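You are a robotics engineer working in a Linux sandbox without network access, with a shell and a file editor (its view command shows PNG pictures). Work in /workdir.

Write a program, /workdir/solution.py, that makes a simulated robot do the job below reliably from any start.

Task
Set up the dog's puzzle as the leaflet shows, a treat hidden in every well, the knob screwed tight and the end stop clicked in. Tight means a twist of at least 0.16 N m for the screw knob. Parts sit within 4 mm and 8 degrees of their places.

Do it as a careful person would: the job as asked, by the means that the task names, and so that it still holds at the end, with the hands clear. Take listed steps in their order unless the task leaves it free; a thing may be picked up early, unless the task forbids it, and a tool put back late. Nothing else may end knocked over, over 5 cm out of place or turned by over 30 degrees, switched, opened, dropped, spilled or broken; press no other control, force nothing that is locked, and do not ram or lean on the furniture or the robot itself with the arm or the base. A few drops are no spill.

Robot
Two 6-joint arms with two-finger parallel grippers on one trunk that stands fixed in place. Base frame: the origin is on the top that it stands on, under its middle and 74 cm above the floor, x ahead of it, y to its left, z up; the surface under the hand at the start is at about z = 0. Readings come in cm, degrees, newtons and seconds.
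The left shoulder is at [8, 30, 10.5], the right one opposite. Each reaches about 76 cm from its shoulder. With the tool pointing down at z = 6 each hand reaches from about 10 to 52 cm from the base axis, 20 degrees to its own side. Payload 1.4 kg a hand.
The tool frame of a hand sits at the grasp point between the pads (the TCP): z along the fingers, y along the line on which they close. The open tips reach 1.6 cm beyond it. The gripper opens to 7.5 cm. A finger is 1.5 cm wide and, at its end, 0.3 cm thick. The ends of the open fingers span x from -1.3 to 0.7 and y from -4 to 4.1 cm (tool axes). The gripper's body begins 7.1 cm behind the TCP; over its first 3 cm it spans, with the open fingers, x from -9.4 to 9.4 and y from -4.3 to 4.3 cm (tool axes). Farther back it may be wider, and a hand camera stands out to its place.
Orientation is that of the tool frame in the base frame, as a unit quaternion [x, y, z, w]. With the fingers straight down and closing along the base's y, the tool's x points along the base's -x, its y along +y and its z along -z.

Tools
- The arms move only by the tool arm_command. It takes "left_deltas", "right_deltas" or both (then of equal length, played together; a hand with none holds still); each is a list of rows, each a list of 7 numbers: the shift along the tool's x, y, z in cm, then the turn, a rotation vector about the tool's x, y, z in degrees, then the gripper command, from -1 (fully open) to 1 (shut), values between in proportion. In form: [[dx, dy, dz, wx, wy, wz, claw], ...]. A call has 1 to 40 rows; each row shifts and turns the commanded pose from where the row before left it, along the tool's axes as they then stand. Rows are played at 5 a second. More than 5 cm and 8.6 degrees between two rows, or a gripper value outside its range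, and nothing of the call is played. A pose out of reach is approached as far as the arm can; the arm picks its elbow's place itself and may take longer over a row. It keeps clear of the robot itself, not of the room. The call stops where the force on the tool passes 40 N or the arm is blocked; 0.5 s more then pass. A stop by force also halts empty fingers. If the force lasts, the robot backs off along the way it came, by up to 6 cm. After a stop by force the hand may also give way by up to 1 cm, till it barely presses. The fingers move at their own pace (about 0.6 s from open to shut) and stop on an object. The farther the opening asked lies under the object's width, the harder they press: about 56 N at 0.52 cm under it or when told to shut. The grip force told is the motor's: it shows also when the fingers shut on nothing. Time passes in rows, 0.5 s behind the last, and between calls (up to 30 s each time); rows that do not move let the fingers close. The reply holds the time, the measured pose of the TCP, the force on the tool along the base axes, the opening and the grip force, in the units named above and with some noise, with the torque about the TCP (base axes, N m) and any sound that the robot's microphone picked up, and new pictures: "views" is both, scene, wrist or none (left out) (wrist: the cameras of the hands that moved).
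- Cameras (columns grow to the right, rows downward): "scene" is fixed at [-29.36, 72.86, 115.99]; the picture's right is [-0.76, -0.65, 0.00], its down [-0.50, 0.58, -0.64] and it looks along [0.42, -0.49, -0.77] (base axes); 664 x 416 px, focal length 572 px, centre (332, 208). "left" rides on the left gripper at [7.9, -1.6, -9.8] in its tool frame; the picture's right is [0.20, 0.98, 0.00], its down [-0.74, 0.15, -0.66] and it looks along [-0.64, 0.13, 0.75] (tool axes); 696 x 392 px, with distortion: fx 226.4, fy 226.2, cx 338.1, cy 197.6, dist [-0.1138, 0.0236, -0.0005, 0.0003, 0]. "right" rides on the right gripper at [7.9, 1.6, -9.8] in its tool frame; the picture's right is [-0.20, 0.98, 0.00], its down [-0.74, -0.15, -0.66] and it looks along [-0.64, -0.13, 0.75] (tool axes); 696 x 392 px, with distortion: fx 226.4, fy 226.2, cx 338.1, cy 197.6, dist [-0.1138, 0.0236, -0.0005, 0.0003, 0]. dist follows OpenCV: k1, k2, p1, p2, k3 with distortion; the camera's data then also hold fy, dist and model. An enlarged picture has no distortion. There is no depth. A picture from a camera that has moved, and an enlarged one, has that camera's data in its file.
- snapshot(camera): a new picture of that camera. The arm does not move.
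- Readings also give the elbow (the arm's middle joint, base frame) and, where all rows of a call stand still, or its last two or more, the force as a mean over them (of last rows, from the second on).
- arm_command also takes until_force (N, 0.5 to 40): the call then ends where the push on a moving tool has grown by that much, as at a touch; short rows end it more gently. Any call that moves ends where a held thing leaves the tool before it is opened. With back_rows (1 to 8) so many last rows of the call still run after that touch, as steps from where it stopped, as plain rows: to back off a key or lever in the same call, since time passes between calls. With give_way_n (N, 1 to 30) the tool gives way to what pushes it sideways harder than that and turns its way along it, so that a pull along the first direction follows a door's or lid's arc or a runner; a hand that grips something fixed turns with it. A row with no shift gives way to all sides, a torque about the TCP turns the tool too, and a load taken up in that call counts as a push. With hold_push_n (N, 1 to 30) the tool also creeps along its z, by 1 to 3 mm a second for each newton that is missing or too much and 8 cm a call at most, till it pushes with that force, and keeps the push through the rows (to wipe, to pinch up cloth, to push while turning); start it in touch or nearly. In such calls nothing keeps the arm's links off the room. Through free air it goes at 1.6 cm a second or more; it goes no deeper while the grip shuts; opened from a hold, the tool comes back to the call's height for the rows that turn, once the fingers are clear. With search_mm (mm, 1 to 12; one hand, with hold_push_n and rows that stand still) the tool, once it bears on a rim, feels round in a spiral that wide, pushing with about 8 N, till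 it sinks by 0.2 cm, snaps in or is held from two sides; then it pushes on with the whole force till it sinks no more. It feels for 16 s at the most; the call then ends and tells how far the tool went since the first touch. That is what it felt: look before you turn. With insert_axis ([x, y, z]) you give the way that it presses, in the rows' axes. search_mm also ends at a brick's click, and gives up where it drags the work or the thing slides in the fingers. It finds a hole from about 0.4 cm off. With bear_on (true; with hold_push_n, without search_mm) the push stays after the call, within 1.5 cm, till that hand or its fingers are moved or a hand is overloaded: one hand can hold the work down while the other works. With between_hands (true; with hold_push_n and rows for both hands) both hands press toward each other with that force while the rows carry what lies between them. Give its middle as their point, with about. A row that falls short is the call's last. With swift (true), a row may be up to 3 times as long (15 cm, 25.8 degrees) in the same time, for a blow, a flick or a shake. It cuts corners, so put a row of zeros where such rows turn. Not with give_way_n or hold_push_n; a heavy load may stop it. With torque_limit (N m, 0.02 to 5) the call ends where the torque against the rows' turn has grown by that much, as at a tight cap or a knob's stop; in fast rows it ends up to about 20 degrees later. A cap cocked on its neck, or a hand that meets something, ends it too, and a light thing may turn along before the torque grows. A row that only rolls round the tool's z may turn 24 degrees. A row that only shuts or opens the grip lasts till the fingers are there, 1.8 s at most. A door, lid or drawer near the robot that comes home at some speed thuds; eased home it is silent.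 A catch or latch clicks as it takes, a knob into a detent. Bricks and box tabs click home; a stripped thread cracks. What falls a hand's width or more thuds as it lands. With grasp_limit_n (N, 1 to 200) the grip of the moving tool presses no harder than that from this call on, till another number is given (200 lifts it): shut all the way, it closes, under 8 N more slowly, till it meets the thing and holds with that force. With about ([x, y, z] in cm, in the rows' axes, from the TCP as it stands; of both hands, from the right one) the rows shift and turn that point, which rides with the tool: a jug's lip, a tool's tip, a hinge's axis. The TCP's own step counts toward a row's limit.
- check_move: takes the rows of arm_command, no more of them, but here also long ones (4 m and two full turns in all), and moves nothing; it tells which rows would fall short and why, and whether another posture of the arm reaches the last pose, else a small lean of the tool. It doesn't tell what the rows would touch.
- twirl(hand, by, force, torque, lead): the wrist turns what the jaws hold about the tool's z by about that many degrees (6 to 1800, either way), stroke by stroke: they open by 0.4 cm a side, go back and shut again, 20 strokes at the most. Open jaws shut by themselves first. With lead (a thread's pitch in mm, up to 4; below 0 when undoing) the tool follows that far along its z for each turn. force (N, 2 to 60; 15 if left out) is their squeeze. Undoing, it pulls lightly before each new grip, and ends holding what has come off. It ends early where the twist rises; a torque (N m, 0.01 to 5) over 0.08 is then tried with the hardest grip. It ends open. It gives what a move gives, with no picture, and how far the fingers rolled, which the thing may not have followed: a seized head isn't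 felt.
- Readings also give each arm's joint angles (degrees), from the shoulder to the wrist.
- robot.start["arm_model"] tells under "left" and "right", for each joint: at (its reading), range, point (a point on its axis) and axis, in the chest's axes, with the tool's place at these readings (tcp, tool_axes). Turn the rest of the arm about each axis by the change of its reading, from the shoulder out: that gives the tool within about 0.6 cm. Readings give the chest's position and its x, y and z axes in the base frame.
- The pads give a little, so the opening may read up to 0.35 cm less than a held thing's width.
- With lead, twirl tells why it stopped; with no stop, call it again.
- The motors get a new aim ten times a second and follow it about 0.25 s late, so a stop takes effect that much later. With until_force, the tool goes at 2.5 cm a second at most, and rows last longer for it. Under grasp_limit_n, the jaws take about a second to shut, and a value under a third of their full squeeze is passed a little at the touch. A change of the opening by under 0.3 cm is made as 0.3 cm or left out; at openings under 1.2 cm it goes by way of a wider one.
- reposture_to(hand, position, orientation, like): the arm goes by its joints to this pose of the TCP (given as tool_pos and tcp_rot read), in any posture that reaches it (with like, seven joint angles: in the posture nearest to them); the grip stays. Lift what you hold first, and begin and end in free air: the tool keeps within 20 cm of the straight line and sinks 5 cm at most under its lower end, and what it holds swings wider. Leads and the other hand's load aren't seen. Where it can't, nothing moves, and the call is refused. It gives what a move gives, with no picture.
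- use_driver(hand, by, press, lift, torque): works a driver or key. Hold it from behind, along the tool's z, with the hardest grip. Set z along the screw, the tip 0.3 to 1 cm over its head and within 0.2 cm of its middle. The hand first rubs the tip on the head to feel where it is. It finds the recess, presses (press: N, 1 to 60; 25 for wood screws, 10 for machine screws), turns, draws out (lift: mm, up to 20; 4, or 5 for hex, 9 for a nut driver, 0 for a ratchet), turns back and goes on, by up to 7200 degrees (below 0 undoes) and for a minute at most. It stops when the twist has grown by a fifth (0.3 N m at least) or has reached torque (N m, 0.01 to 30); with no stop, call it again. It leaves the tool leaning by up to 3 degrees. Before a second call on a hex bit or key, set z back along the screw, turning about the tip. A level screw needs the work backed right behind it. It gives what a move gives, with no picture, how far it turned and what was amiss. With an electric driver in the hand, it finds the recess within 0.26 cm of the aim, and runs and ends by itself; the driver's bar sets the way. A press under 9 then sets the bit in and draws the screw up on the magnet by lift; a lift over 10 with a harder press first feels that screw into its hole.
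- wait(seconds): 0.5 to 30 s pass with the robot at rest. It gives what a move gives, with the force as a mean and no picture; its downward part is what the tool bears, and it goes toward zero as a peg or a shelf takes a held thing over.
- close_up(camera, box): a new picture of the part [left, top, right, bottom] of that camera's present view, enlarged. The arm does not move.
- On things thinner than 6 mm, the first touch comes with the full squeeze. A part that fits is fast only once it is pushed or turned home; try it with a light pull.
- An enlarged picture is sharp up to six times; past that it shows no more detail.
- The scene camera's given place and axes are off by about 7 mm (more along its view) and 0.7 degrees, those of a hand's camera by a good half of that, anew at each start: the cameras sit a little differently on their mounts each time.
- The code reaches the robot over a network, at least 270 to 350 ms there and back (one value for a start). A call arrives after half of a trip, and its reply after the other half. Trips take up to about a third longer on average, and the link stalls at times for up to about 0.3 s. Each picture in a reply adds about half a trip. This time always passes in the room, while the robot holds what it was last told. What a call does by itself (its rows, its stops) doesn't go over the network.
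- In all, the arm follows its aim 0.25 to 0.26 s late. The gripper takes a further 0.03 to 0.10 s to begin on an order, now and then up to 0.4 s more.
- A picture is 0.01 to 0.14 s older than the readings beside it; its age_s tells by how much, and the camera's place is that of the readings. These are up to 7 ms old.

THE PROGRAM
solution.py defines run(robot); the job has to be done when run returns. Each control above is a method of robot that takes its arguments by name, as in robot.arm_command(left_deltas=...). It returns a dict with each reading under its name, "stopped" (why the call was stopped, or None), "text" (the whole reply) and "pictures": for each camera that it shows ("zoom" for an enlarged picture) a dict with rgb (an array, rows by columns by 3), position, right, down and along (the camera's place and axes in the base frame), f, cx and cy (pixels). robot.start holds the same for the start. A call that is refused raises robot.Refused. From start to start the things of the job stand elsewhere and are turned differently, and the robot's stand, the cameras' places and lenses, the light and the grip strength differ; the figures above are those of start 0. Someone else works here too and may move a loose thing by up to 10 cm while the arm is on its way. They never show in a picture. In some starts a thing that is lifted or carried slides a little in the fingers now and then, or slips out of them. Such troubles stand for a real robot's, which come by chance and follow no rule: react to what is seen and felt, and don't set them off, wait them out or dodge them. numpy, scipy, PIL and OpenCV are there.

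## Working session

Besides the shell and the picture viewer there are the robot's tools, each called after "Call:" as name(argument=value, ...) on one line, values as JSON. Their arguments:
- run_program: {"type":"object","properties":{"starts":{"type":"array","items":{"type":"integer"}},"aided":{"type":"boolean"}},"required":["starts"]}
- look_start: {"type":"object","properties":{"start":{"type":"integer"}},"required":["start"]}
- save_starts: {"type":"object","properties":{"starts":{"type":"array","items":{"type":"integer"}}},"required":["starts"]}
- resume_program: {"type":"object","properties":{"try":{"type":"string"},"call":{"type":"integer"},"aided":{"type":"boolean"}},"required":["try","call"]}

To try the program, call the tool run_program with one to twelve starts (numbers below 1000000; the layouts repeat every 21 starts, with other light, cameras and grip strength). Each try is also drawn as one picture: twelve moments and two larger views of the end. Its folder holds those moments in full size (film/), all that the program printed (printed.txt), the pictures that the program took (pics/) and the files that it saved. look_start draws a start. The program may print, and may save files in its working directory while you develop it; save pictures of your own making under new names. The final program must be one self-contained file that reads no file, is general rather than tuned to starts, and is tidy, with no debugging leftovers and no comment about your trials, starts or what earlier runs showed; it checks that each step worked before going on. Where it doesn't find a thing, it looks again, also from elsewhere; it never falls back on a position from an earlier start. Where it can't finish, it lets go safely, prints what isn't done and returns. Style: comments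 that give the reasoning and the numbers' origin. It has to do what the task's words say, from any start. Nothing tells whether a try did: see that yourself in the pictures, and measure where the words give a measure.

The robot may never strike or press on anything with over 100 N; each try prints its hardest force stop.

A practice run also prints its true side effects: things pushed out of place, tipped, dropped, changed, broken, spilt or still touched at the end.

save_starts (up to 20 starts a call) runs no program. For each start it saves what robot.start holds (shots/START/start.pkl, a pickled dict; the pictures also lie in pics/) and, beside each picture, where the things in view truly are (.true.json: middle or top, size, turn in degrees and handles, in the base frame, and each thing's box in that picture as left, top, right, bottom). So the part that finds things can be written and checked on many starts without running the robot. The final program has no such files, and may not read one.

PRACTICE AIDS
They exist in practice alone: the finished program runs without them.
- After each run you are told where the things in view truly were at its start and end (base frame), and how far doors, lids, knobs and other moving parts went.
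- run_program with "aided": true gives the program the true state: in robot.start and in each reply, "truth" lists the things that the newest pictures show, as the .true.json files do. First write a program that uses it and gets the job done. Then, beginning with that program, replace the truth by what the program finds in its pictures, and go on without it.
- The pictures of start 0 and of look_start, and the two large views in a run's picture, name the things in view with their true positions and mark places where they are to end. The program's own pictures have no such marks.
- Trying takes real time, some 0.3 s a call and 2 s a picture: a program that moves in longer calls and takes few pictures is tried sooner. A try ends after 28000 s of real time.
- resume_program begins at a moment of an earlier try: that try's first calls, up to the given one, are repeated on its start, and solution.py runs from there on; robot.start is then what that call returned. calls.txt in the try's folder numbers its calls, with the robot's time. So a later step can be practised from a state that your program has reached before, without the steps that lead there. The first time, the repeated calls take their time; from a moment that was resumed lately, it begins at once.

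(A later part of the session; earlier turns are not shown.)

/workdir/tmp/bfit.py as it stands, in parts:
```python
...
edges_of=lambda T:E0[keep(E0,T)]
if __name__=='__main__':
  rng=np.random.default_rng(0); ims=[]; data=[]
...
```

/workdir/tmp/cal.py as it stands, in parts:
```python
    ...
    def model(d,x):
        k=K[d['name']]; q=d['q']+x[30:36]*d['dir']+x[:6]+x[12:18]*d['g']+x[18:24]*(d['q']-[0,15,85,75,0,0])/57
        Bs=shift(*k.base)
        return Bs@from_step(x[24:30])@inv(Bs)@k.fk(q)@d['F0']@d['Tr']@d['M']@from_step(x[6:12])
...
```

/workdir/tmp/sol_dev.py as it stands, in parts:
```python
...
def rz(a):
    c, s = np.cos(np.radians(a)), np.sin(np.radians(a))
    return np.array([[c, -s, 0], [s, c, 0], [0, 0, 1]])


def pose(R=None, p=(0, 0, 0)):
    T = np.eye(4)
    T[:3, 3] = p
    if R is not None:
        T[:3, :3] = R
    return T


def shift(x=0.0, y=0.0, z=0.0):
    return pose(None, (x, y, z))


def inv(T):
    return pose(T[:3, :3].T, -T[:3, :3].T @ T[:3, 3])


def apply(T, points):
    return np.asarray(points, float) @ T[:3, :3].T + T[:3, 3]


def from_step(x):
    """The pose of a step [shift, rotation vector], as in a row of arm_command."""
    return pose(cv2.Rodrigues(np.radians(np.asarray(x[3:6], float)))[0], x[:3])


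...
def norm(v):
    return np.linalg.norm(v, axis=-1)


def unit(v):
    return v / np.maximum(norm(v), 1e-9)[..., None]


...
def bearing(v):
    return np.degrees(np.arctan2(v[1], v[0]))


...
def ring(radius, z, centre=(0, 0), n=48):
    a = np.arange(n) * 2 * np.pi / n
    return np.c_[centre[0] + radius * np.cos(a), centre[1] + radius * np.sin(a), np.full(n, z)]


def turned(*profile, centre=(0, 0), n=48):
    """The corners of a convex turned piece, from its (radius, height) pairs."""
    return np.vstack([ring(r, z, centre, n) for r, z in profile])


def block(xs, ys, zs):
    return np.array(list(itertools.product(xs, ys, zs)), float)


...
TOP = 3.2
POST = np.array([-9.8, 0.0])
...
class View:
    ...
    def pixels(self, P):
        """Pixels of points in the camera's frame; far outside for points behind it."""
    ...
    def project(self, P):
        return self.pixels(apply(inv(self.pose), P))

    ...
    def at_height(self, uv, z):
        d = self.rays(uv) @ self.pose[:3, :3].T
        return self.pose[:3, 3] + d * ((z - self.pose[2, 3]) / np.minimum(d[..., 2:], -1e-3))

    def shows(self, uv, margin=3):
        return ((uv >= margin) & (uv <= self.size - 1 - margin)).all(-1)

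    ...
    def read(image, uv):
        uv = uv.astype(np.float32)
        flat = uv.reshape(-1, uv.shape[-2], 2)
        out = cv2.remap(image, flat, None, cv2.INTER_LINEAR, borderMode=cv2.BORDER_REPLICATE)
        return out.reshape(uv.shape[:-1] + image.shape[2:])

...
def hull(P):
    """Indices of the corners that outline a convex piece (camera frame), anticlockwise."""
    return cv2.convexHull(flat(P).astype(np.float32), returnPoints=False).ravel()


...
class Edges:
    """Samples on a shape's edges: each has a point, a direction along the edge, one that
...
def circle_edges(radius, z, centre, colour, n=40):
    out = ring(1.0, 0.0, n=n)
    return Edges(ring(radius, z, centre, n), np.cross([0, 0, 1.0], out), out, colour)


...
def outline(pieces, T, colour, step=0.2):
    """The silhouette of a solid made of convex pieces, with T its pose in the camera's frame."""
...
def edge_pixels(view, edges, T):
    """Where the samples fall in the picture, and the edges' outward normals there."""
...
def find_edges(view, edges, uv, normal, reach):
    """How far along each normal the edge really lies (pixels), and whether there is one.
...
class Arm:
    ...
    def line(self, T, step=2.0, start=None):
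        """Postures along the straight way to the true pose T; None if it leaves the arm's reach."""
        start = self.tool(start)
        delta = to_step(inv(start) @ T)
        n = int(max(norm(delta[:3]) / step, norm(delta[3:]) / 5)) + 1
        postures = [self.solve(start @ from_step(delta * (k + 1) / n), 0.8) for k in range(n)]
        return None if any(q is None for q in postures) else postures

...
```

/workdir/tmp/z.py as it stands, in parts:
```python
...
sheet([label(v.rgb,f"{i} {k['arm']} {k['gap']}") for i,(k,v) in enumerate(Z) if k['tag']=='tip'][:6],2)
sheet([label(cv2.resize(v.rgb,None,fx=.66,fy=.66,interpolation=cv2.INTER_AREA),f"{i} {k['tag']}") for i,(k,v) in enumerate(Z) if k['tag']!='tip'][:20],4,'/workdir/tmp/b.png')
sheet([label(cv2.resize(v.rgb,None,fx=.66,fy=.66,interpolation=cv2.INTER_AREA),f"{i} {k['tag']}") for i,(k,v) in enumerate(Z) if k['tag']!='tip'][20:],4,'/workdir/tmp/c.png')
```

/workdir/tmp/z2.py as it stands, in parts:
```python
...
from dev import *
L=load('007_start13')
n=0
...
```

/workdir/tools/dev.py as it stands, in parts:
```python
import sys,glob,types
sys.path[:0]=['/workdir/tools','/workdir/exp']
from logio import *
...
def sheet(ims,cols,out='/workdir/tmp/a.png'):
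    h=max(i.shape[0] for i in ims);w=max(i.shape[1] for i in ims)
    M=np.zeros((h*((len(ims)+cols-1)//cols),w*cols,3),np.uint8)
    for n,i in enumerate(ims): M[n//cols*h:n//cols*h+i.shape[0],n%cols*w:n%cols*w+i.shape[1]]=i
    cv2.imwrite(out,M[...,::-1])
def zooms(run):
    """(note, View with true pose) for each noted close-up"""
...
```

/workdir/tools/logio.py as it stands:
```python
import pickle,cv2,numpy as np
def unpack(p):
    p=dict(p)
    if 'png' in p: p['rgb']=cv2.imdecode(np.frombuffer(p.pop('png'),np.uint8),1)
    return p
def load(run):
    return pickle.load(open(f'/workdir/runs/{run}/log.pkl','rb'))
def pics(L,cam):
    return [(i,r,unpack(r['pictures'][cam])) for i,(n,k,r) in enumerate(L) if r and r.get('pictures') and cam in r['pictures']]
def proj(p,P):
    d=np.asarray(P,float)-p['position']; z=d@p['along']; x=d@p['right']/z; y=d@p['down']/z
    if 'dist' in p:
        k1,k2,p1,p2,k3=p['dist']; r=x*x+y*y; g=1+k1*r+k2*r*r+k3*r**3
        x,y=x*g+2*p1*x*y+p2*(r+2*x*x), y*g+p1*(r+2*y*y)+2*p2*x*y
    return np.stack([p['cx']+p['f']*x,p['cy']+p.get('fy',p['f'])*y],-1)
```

```bash
cd /workdir && cat > tmp/meas.py <<'E'
import sys; sys.path.insert(0,'/workdir/tools')
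from dev import *
from scipy.optimize import least_squares
Z=zooms('007_start13')
def sdist(v,pieces,T,uv):
    out=np.full(len(uv),1e9)
    for p in pieces:
        P=apply(T,p); c=v.pixels(P[hull(P)]); al=unit(np.roll(c,-1,0)-c); n=np.c_[al[:,1],-al[:,0]]
        out=np.minimum(out,(uv@n.T-(c*n).sum(1)).max(1))
    return out
def cdist(v,circ,T,uv):
    r,z,c=circ[:3]; return sdist(v,[ring(r,z,c,96)],T,uv)
def grad_edges(v,uv,n,reach):
    t=np.arange(-reach,reach+.1,.5); line=uv[:,None]+n[:,None]*t[None,:,None]; rgb=v.read(cv2.GaussianBlur(v.rgb,(0,0),1.2),line)
    s=np.zeros(line.shape[:2]); s[:,2:-2]=norm(rgb[:,4:]-rgb[:,:-4]); k=(s*np.exp(-.5*(t/reach)**2)).argmax(1)
    return t[k],s[np.arange(len(k)),k]>5
def measure(ids,colour,model,p0,sig,xy,yaw=0,reaches=(30,15,8,4,4)):
    names=list(p0); x0=np.r_[list(p0.values()),xy,yaw,np.zeros(3*len(ids))]; S0=np.r_[[sig.get(k,.4) for k in names],1,1,10,[.06]*3*len(ids)]; x=x0.copy(); m=len(names)
    def get(x,j):
        pcs,circs=model(**dict(zip(names,x[:m]))); return pcs,circs,inv(Z[ids[j]][1].pose)@shift(*x[m+3+3*j:m+6+3*j])@pose(rz(x[m+2]),[x[m],x[m+1],0])
    for reach in reaches:
        obs=[]
        for j,i in enumerate(ids):
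            v=Z[i][1]; pcs,circs,T=get(x,j); o=[]
            if pcs:
                e=outline(pcs,T,colour,.06); uv,n=edge_pixels(v,e,T); k=v.shows(uv,6); e,uv,n=e[k],uv[k],n[k]
                off,good=find_edges(v,e,uv,n,reach) if reach>9 else grad_edges(v,uv,n,reach); o.append((uv+n*off[:,None])[good])
            else: o.append(np.zeros((0,2)))
            for c in circs:
                e=circle_edges(c[0],c[1],c[2],colour,90); uv,n=edge_pixels(v,e,T); k=v.shows(uv,6)
                if len(c)>3: k&=c[3]*((inv(T)[:3,3]-e.point)*e.out).sum(1)>0
                if k.sum()<3: o.append(np.zeros((0,2))); continue
                uv,n=uv[k],n[k]; off,good=grad_edges(v,uv,n,min(reach,12)); o.append((uv+n*off[:,None])[good])
            obs.append(o)
        def res(x):
            r=[(x-x0)/S0*2]
            for j,i in enumerate(ids):
                v=Z[i][1]; pcs,circs,T=get(x,j)
                d=[sdist(v,pcs,T,obs[j][0])] if pcs else []
                d+=[cdist(v,c,T,o) for c,o in zip(circs,obs[j][1:])]
                d=np.concatenate(d); s=reach/4; r.append(np.sign(d)*s*np.sqrt(np.log1p((d/s)**2)))
            return np.concatenate(r)
        sol=least_squares(res,x,x_scale=S0,diff_step=None,max_nfev=15); x=sol.x
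    print(colour,{k:round(float(a),3) for k,a in zip(names,x)},x[m:m+3].round(2),'off',np.abs(x[m+3:]).max().round(2),'rms',np.sqrt((sol.fun**2).mean()).round(2))
    ims=[]
    for j,i in enumerate(ids):
        v=Z[i][1]; pcs,circs,T=get(x,j); e=outline(pcs,T,colour,.08) if pcs else Edges()
        for c in circs: e=e+circle_edges(c[0],c[1],c[2],colour,60)
        im=cv2.resize(v.rgb.astype(np.uint8),None,fx=.66,fy=.66,interpolation=cv2.INTER_AREA)
        for u in v.pixels(apply(T,e.point)): cv2.circle(im,(int((u[0]+.5)*.66),int((u[1]+.5)*.66)),1,(255,0,255) if colour!='purple' else (255,255,0),-1)
        ims.append(im)
    return ims
def cyl(r,a,b,f=0,n=64): return turned((r,a),(r,b-f),(r-.3*f,b-.3*f),(r-f,b),n=n) if f else turned((r,a),(r,b),n=n)
O=(0,0)
if __name__=='__main__':
  ims=[]
  def ctr(i,z): return Z[i][1].at_height([348,195],z)[:2]
  ims+=measure([10,11,12],'blue',lambda a,b,t,r,h:([block((-a,a),(-b,b),(0,t)),cyl(r,t,h,.2)],[(r,t,O,1)]),dict(a=2.7,b=2.5,t=.7,r=.95,h=3.2),{},[42.4,30],-93)
  ims+=measure([13,14,15],'white',lambda rs,z1,z2,R,r,h:([cyl(rs,0,z1),cyl(R,z1,z2),cyl(r,z2,h,.2)],[(R,z2,O)]),dict(rs=.7,z1=1.2,z2=2.,R=1.8,r=.8,h=4),{},ctr(13,1.8))
  ims+=measure([16,17,18],'purple',lambda rs,z1,R,h:([cyl(rs,0,z1),turned((R-.15,z1),(R,z1+.15),(R,h-.15),(R-.15,h))],[]),dict(rs=.45,z1=2.6,R=.9,h=4.6),{},[54.6,24.5])
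  ims+=measure([30,31,32],'black',lambda R,h,z0:([turned((R,z0),(R,h),n=10)],[]),dict(R=1.5,h=2,z0=0),{},ctr(30,1),10)
  ims+=measure([33,34,35],'red',lambda R,z1,z2,z3,rn,z4,rh,h:([turned((R,z1),(R,z2),(rn,z3)),cyl(rn,z3,z4),cyl(rh,z4,h,.2)],[(R,z2,O),(rn,z3,O,1),(rh,z4,O,1)]),dict(R=2.55,z1=.8,z2=1.2,z3=1.7,rn=.85,z4=2.6,rh=1.15,h=3.9),{},[41.5,-20.8])
  ims+=measure([41,42,43],'white',lambda R,z0,z1,r:([cyl(R,z0,z1)],[(R,z1,O),(r,z1,O)]),dict(R=1.5,z0=2,z1=2.5,r=.66),{},[44.3,-6.2])
  sheet(ims,3)
E
time python3 tmp/meas.py
```

```text
blue {'a': 2.666, 'b': 2.458, 't': 0.77, 'r': 0.877, 'h': 3.18} [ 42.3   29.98 -93.54] off 0.12 rms 0.48
white {'rs': 0.315, 'z1': 0.964, 'z2': 1.828, 'R': 1.997, 'r': 0.901, 'h': 3.848} [42.81 12.59 11.25] off 0.02 rms 0.41
purple {'rs': 0.485, 'z1': 2.426, 'R': 0.891, 'h': 4.523} [54.42 24.45 -1.78] off 0.03 rms 0.45
black {'R': 1.593, 'h': 1.673, 'z0': -0.049} [ 32.17 -27.77  -4.64] off 0.07 rms 0.57
red {'R': 2.548, 'z1': 0.529, 'z2': 1.035, 'z3': 1.629, 'rn': 0.895, 'z4': 2.628, 'rh': 1.194, 'h': 3.79} [ 41.42 -20.88   0.46] off 0.05 rms 0.37
white {'R': 1.599, 'z0': 1.893, 'z1': 2.398, 'r': 0.652} [44.2  -6.32  1.47] off 0.05 rms 0.27
real	0m9.823s
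user	0m17.782s
sys	0m0.427s
```

View /workdir/tmp/a.png

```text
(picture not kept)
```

```bash
cd /workdir && cat > tmp/meas2.py <<'E'
from meas import *
for k,v in Z:
    if k['tag']!='tip': v.pose=shift(0,0,.1)@v.pose
B=Z[20][0]['board']
ims=[]
def at(r,a): return r*rz(a)[:2,0]
def disc(R,t,rh,h,rb,r1,a1,R1,r2,a2,R2): return ([cyl(R,0,t,n=96),cyl(rh,t,h)],[(R,t,O),(rh,h,O),(rb,h,O),(R1,t,at(r1,a1)),(R2,t,at(r2,a2))])
v=Z[5][1]; c=np.array([23.5,34.8])
for u in ([307/.66,152/.66],[202/.66,51/.66]):
    d=v.at_height(u,.8)[:2]-c; print(norm(d),bearing(d)-173)
d1=v.at_height([307/.66,152/.66],.8)[:2]-c; d2=v.at_height([202/.66,51/.66],.8)[:2]-c
ims+=measure([5,6,7,8,9],'teal',disc,dict(R=7.6,t=.8,rh=1.5,h=2.8,rb=.66,r1=norm(d1),a1=bearing(d1)-173,R1=2,r2=5.5,a2=bearing(d2)-173,R2=.6),dict(a1=5,a2=5),c,173)
def treat(a,b,r,w,z0,z1): return ([turned((r,z0),(r,z1),centre=(i*a,j*b)) for i in(-1,1) for j in(-1,1)]+[block((-a,a),(-w,w),(z0,z1))],[])
ims+=measure([36,37],'treat',treat,dict(a=1.2,b=.42,r=.52,w=.5,z0=.4,z1=1.8),dict(z0=.02,z1=.05),[22.1,-43.05],12,(12,8,4,4))
p=apply(B,[*POST,0])[:2]
ims+=measure([19,20,21],'wood',lambda r,z,rt,h:([],[(r,z,O),(rt,h,O),(r,3.3,O,1)]),dict(r=.6,z=6.7,rt=.32,h=7.9),{},p,0,(12,8,4,4))
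p=apply(B,[9.3,5.2,0])[:2]
ims+=measure([50,51,52],'green',lambda R,z,r,rw,zw,zb:([],[(R,z,O),(r,z,O),(rw,zw,O),(rw,zb,O,-1)]),dict(R=2.92,z=3.3,r=2.28,rw=2.08,zw=3.3,zb=1.2),{},p,0,(8,6,4,4))
sheet(ims,4)
# rectified channel
out=[]
for i,z in ((44,3.3),(44,4.2),(44,4.8),(47,3.3),(47,4.2),(47,4.8)):
    v=Z[i][1]; x0=8 if i==44 else -1
    X,Y=np.meshgrid(x0+np.arange(600)/50,-.2-np.arange(450)/50)
    im=v.read(v.rgb,v.project(apply(B,np.stack([X,Y,X*0+z],-1)))).astype(np.uint8)
    for a in range(13):
        im[:8,min(a*50,599)]=0; cv2.putText(im,str(x0+a),(a*50+2,20),0,.35,(0,0,255),1)
    for a in range(1,10): im[min(a*50-10,449),:10]=0; cv2.putText(im,str(-a),(10,a*50-7),0,.35,(0,0,255),1)
    out.append(im)
sheet(out,3,'/workdir/tmp/b.png')
E
cd tmp && time python3 meas2.py
```

```text
4.512051729566996 -89.36895901141538
5.6221005634745085 -327.01665516216053Traceback (most recent call last):
  File "/workdir/tmp/meas2.py", line 12, in <module>
    ims+=measure([5,6,7,8,9],'teal',disc,dict(R=7.6,t=.8,rh=1.5,h=2.8,rb=.66,r1=norm(d1),a1=bearing(d1)-173,R1=2,r2=5.5,a2=bearing(d2)-173,R2=.6),dict(a1=5,a2=5),c,173)
         ~~~~~~~^^^^^^^^^^^^^^^^^^^^^^^^^^^^^^^^^^^^^^^^^^^^^^^^^^^^^^^^^^^^^^^^^^^^^^^^^^^^^^^^^^^^^^^^^^^^^^^^^^^^^^^^^^^^^^^^^^^^^^^^^^^^^^^^^^^^^^^^^^^^^^^^^^^^^^^^
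  File "/workdir/tmp/meas.py", line 27, in measure
    off,good=find_edges(v,e,uv,n,reach) if reach>9 else grad_edges(v,uv,n,reach); o.append((uv+n*off[:,None])[good])
             ~~~~~~~~~~^^^^^^^^^^^^^^^^
  File "/workdir/tmp/sol_dev.py", line 316, in find_edges
    rgb = sum(view.read(view.rgb, line + k * side) for k in (-1, 0, 1)) / 3
          ~~~^^^^^^^^^^^^^^^^^^^^^^^^^^^^^^^^^^^^^^^^^^^^^^^^^^^^^^^^^^
  File "/workdir/tmp/sol_dev.py", line 316, in <genexpr>
    rgb = sum(view.read(view.rgb, line + k * side) for k in (-1, 0, 1)) / 3
              ~~~~~~~~~^^^^^^^^^^^^^^^^^^^^^^^^^^^
  File "/workdir/tmp/sol_dev.py", line 195, in read
    out = cv2.remap(image, flat, None, cv2.INTER_LINEAR, borderMode=cv2.BORDER_REPLICATE)
cv2.error: OpenCV(4.12.0) /io/opencv/modules/imgproc/src/imgwarp.cpp:1703: error: (-215:Assertion failed) !_map1.empty() in function 'remap'


real	0m1.070s
user	0m0.911s
sys	0m0.279s
```

View /workdir/tmp/a.png

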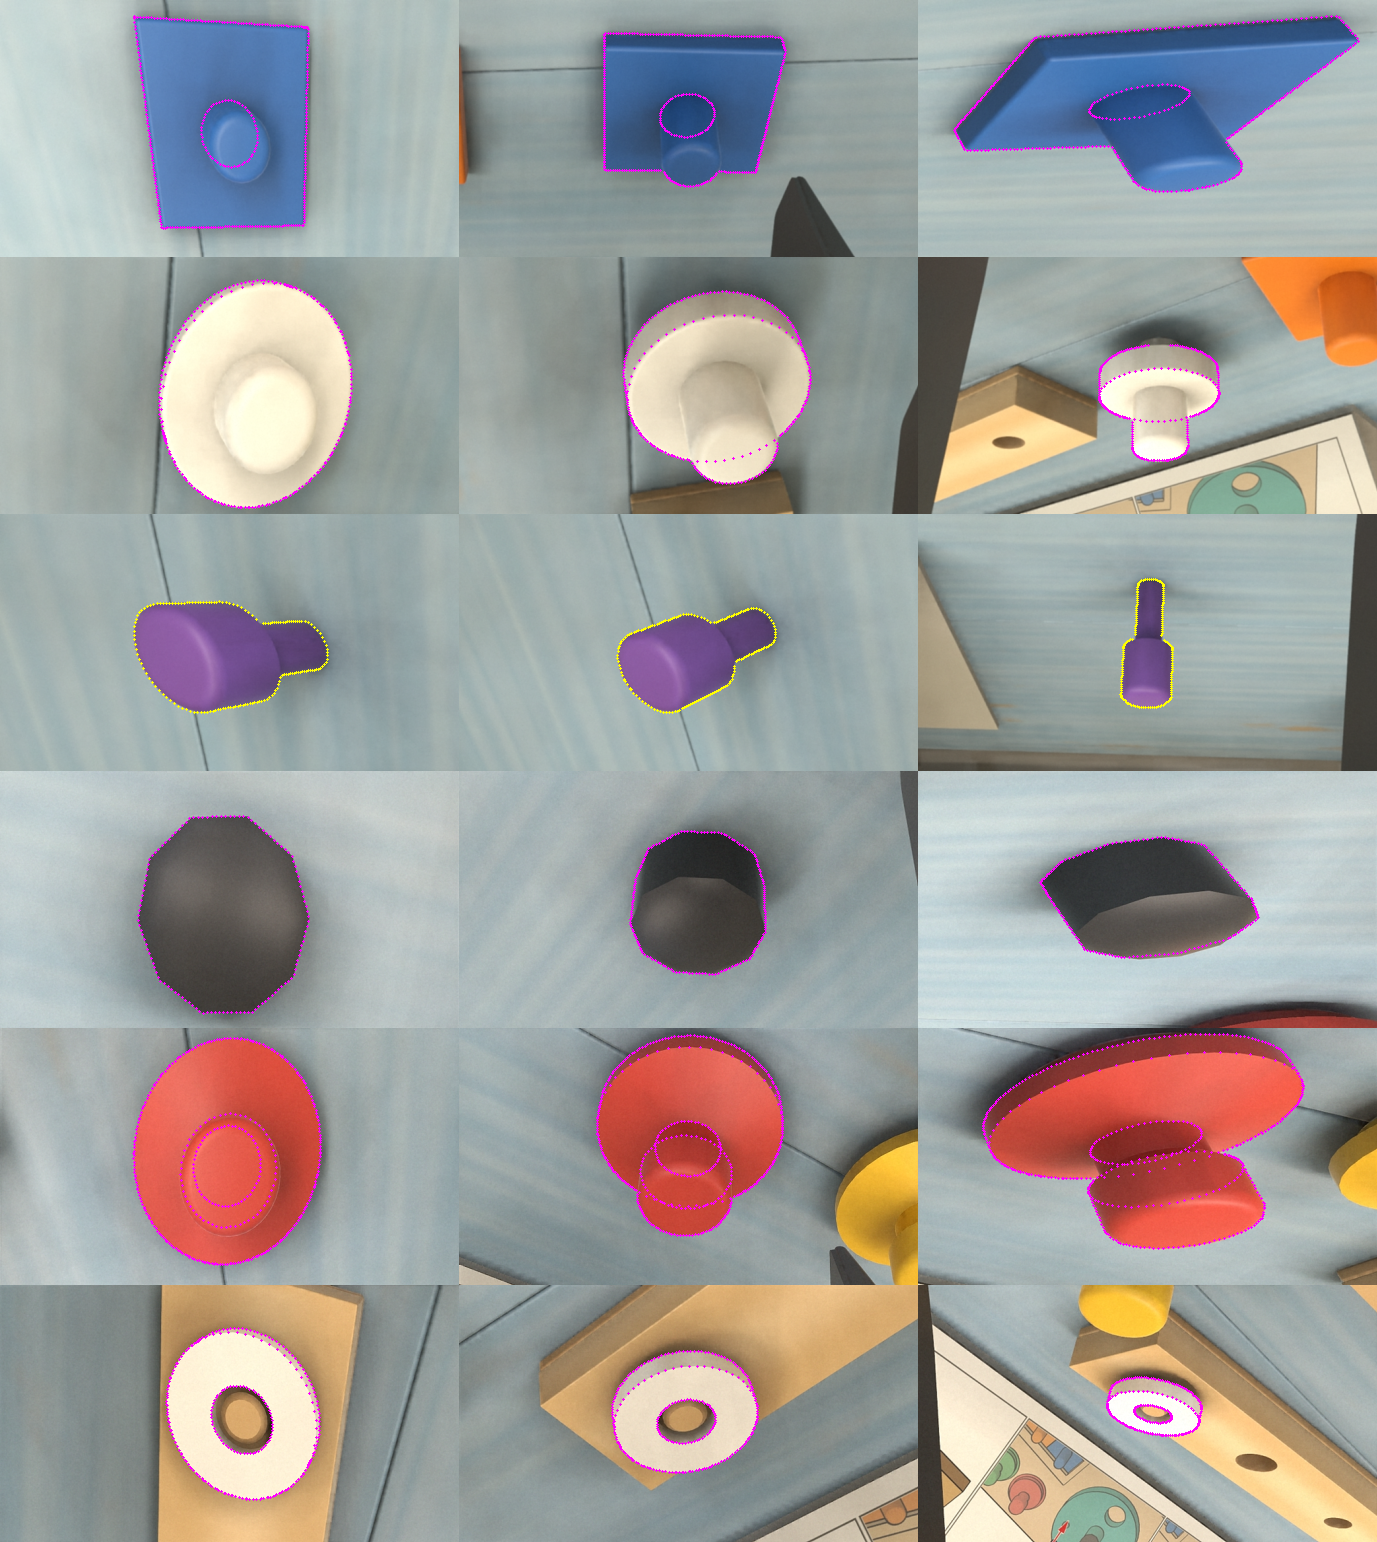

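View /workdir/tmp/b.png

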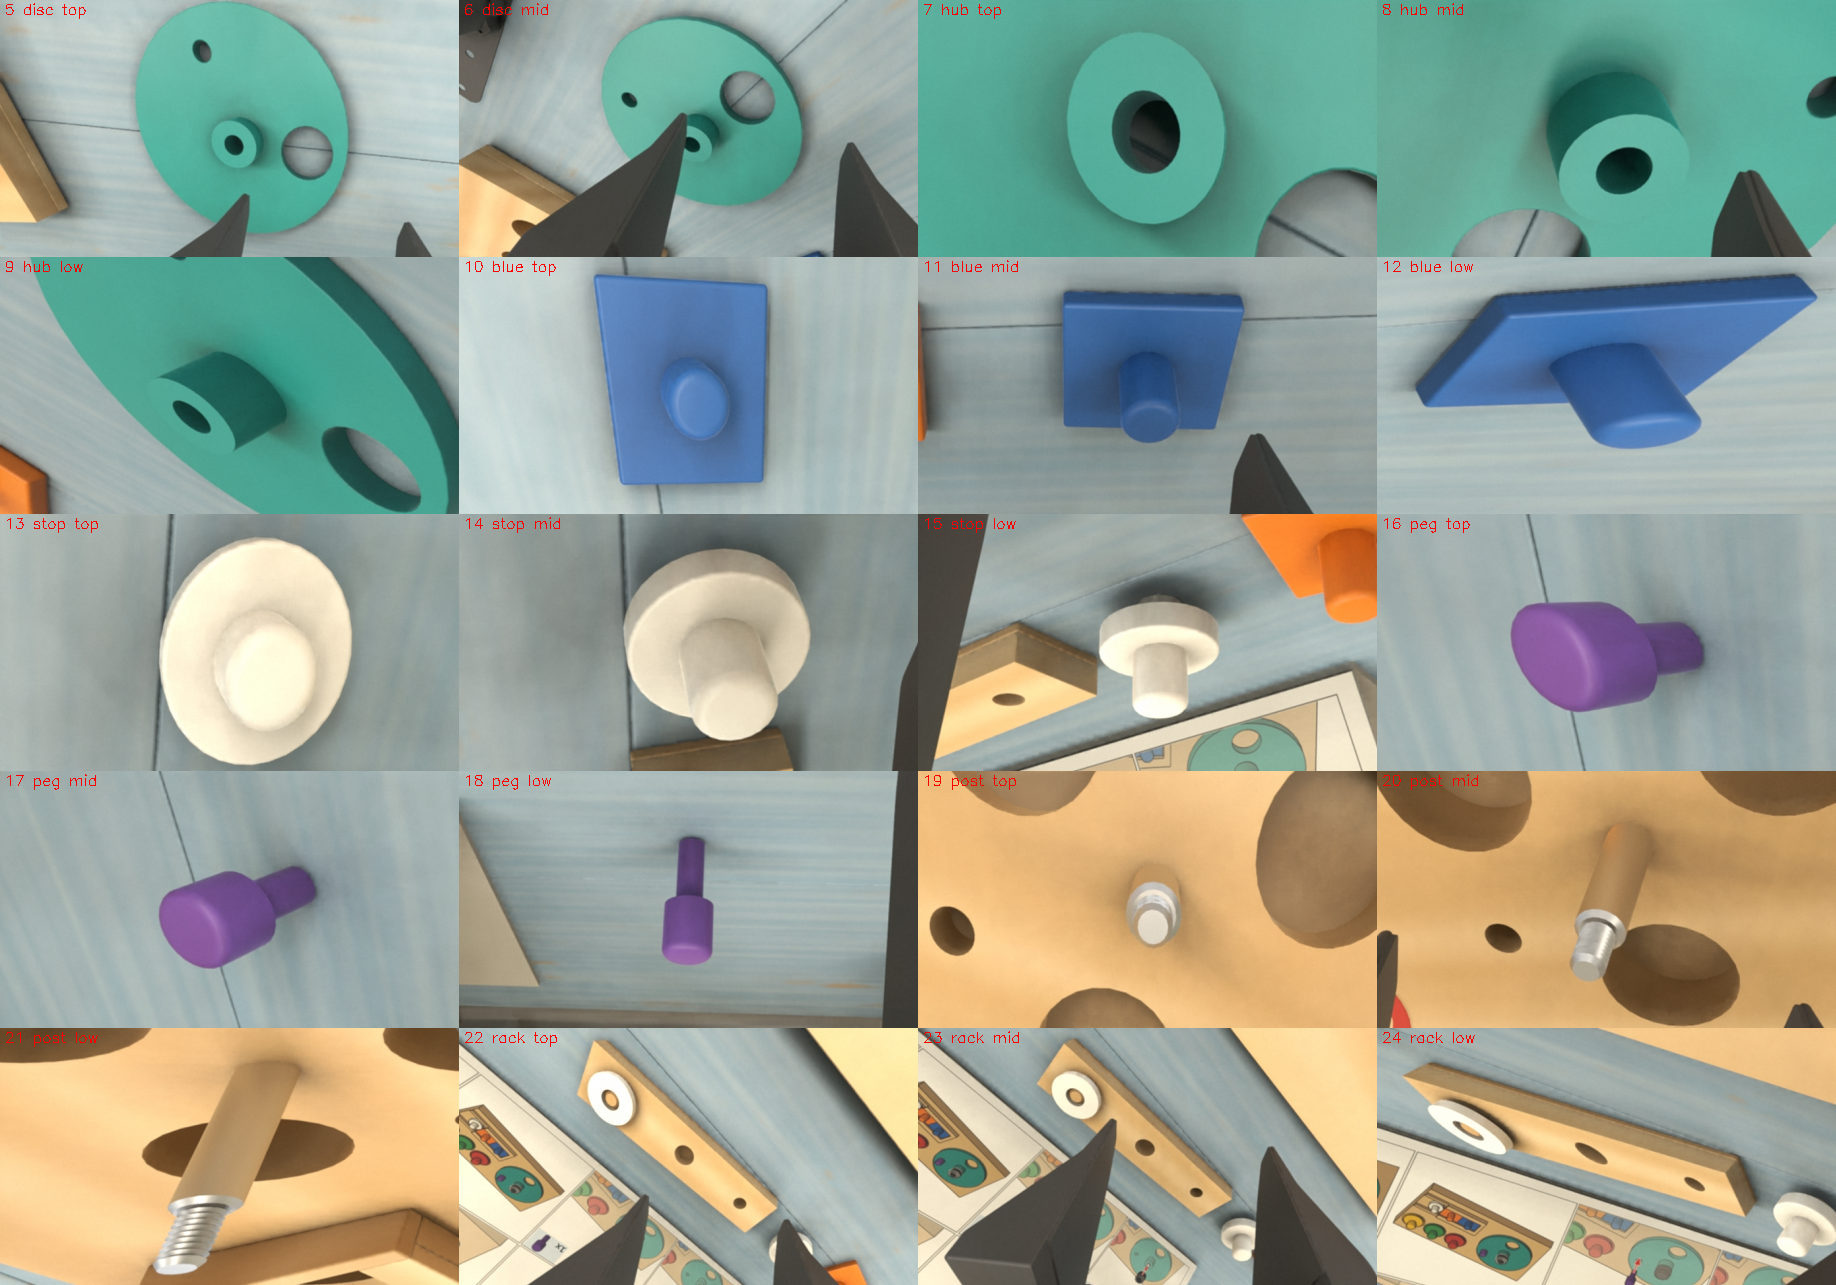

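```bash
cd /workdir/tmp && python3 - <<'E'
s=open('meas.py').read()
s=s.replace("off,good=find_edges(v,e,uv,n,reach) if reach>9 else grad_edges(v,uv,n,reach); o.append((uv+n*off[:,None])[good])\n            else","off,good=(np.zeros(0),np.zeros(0,bool)) if not len(e) else find_edges(v,e,uv,n,reach) if reach>9 else grad_edges(v,uv,n,reach); o.append((uv+n*off[:,None])[good])\n            else")
open('meas.py','w').write(s)
s=open('meas2.py').read()
s=s.replace("sheet(ims,4)","sheet([cv2.resize(i,None,fx=.75,fy=.75,interpolation=cv2.INTER_AREA) for i in ims],4)")
open('meas2.py','w').write(s)
E
time python3 meas2.py
```

```text
4.512051729566996 -89.36895901141538
5.6221005634745085 -327.01665516216053
teal {'R': 7.574, 't': 0.995, 'rh': 1.506, 'h': 2.832, 'rb': 0.651, 'r1': 4.704, 'a1': -88.493, 'R1': 1.904, 'r2': 5.498, 'a2': -328.638, 'R2': 0.587} [ 23.59  34.68 171.76] off 0.27 rms 0.5
treat {'a': 1.185, 'b': 0.418, 'r': 0.511, 'w': 0.559, 'z0': 0.412, 'z1': 1.723} [ 22.12 -43.02  11.44] off 0.02 rms 0.66
wood {'r': 0.597, 'z': 6.616, 'rt': 0.298, 'h': 7.939} [21.94  8.16 -1.66] off 0.04 rms 0.56
green {'R': 2.946, 'z': 3.354, 'r': 2.244, 'rw': 2.093, 'zw': 3.324, 'zb': 1.225} [ 29.04 -10.39  -0.24] off 0.04 rms 0.37
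real	0m11.327s
user	0m18.365s
sys	0m0.319s
```

View /workdir/tmp/a.png

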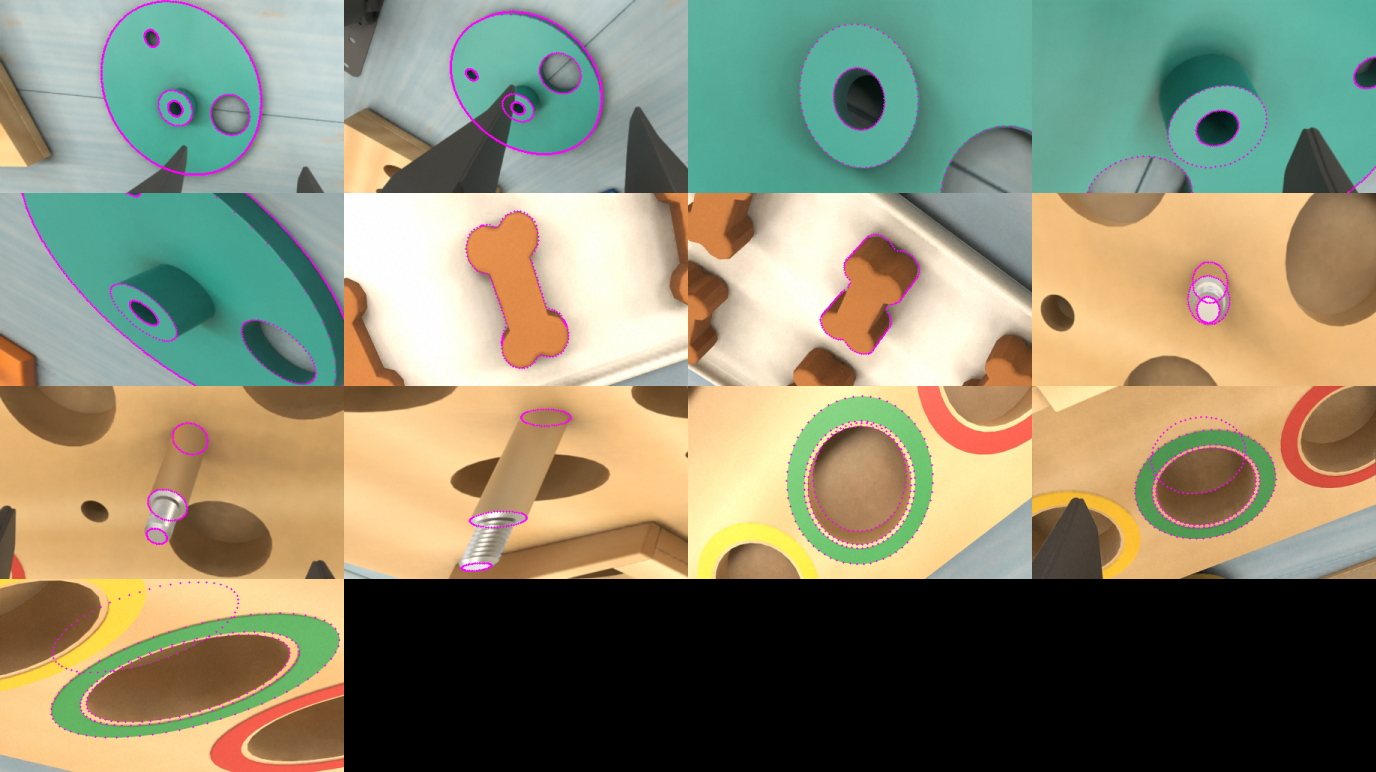

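View /workdir/tmp/b.png

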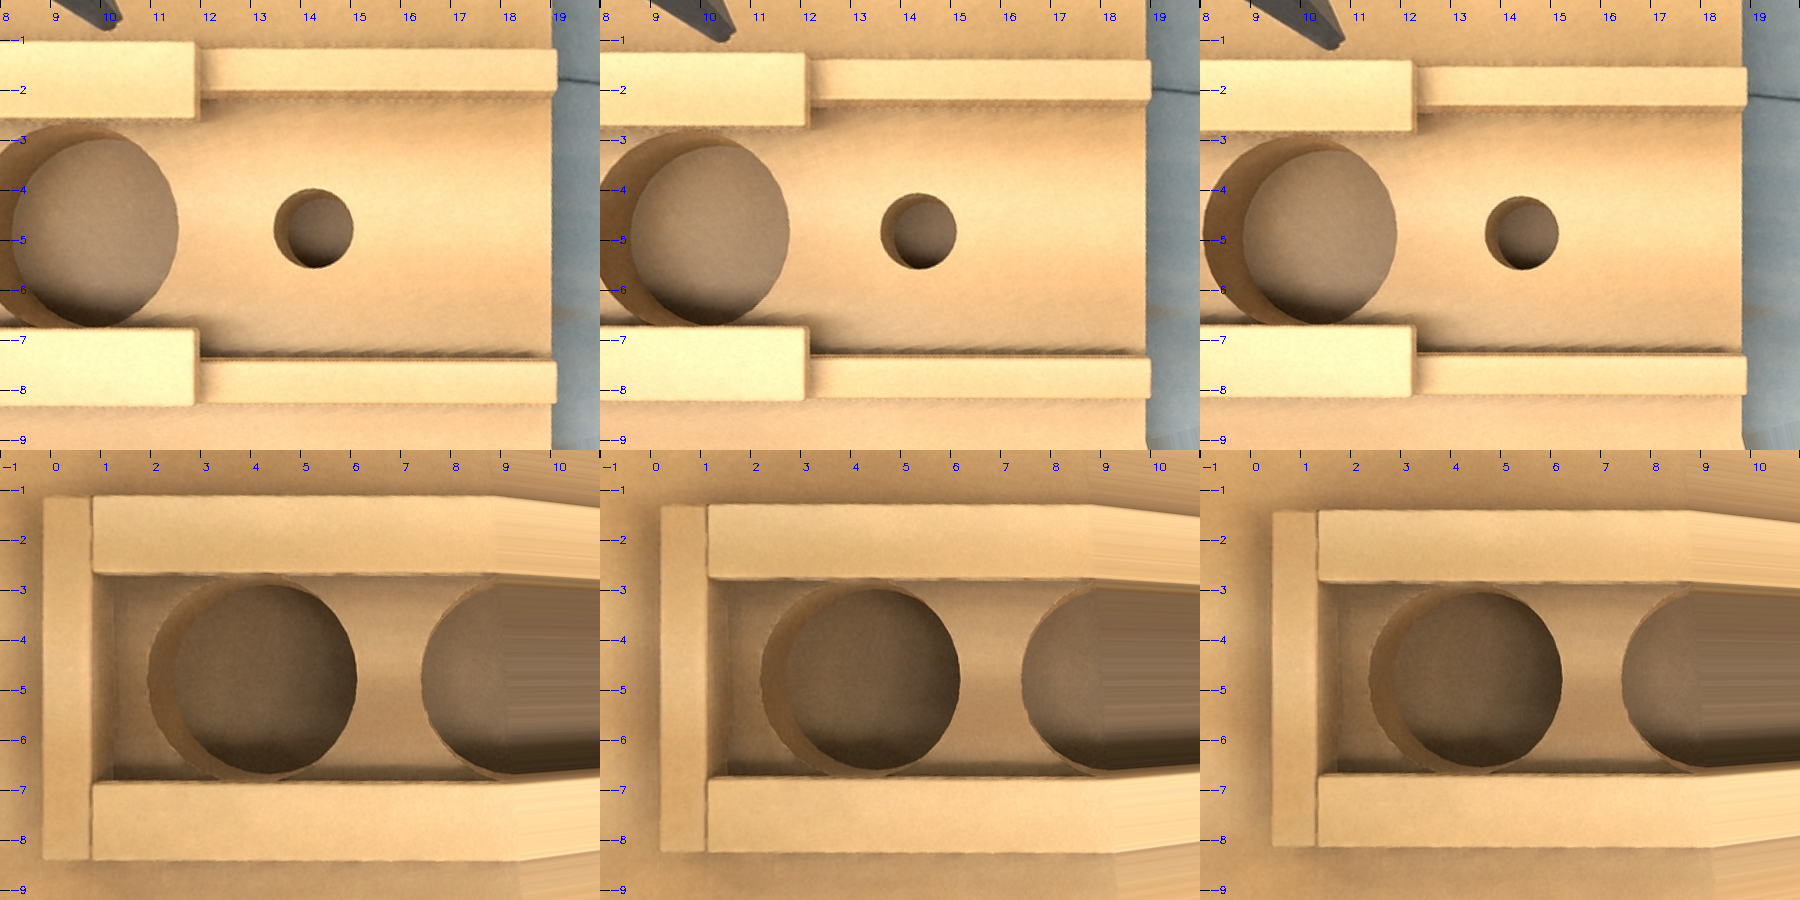

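```bash
cd /workdir
cat > tmp/fing.py <<'E'
from meas import *
V=[]
for k,v in Z:
    if k['tag']=='tip': V.append((k['arm'],k['gap'],v)); 
told={k['arm']:k['told'] for k,v in Z if k['tag']=='tip'}
for n,(k,v) in enumerate([z for z in zooms('006_start13') if z[0]['tag']=='fingers']):
    a='left' if n<4 else 'right'; V.append((a,k['gaps'][a],v))
p0=np.array([ # z, xa, xb, t
 [1.6,-.3,.3,.28],[0.2,-1.1,.5,.42],[-1.0,-1.3,.8,.58],[-5.5,-2.2,2.2,2.6],[-7.1,-2.2,2.2,2.6]])
def fingers(p,gap,y0=0):
    out=[]
    for s in(-1,1):
        sec=[block((xa,xb),(s*(gap/2+y0),s*(gap/2+y0+t)),(z,)) for z,xa,xb,t in p]
        out+=[np.vstack(sec[i:i+2]) for i in range(len(sec)-1)]
    return out
x0=np.r_[p0.ravel(),0,np.zeros(12)]; S0=np.r_[np.tile([.8,.6,.6,.4],5),.1,[.3]*3,[.3]*3,[.3]*3,[.3]*3]; S0[0]=.01; S0[16]=.01
x=x0.copy(); x[21:24]=.18,.31,.03; x[27:30]=.16,0,0
def get(x,a,gap):
    m=x[21:27] if a=='left' else x[27:33]
    return fingers(x[:20].reshape(-1,4),gap,x[20]),inv(told[a]@from_step(m))
# silhouette points straight from the dark mask
obs=[]
for a,gap,v in V:
    g=cv2.GaussianBlur(v.rgb,(0,0),.8); m=((g.max(-1)<105)&(g.max(-1)-g.min(-1)<22)).astype(np.uint8)
    m=cv2.morphologyEx(m,cv2.MORPH_OPEN,np.ones((3,3),np.uint8))
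    cs=[c[:,0] for c in cv2.findContours(m,cv2.RETR_EXTERNAL,cv2.CHAIN_APPROX_NONE)[0] if len(c)>300]
    pts=[]
    for c in cs:
        c=c.astype(float); al=unit(np.roll(c,-4,0)-np.roll(c,4,0)); n=np.c_[al[:,1],-al[:,0]]
        k=v.shows(c,5); k[np.arange(len(k))%5>0]=False
        if v.focal[0]<600: k&=c[:,1]<(312 if gap>1 else 300)
        off,good=grad_edges(v,c[k],n[k],4); pts.append((c[k]+n[k]*off[:,None])[good])
    obs.append(np.vstack(pts))
for s in (30,10,4,2,1):
    def res(x):
        r=[(x-x0)/S0*2]
        for (a,gap,v),o in zip(V,obs):
            pcs,T=get(x,a,gap); d=sdist(v,pcs,T,o); r.append(np.sign(d)*s*np.sqrt(np.log1p((d/s)**2)))
        return np.concatenate(r)
    sol=least_squares(res,x,x_scale=S0,max_nfev=10); x=sol.x
print(x[:20].reshape(-1,4),x[20],x[21:].reshape(2,6),np.median(np.abs(sol.fun)))
pickle.dump(x,open('fing.pkl','wb'))
ims=[]
for j in (0,1,4,10,12,14):
    a,gap,v=V[j]; pcs,T=get(x,a,gap); e=outline(pcs,T,'black',.08); im=cv2.resize(v.rgb.astype(np.uint8),None,fx=.66,fy=.66,interpolation=cv2.INTER_AREA)
    for u in v.pixels(apply(T,e.point)): cv2.circle(im,(int((u[0]+.5)*.66),int((u[1]+.5)*.66)),0,(255,0,255),-1)
    ims.append(im)
sheet(ims,3)
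E
cd tmp && time python3 fing.py
```

```text
[[ 1.601  1.128  0.837 -0.034]
 [-1.143 -1.738  1.008  0.597]
 [-1.194 -1.718  1.08   0.344]
 [-6.314 -4.326  1.103  2.47 ]
 [-7.099 -2.2    1.16   2.435]] 0.01983448730206701 [[ 0.272  0.661 -1.083 -0.028 -0.018  0.383]
 [-0.003  0.114 -0.721 -0.405  0.395 -0.077]] 0.6928116550518093
real	0m17.837s
user	0m21.335s
sys	0m0.327s
```

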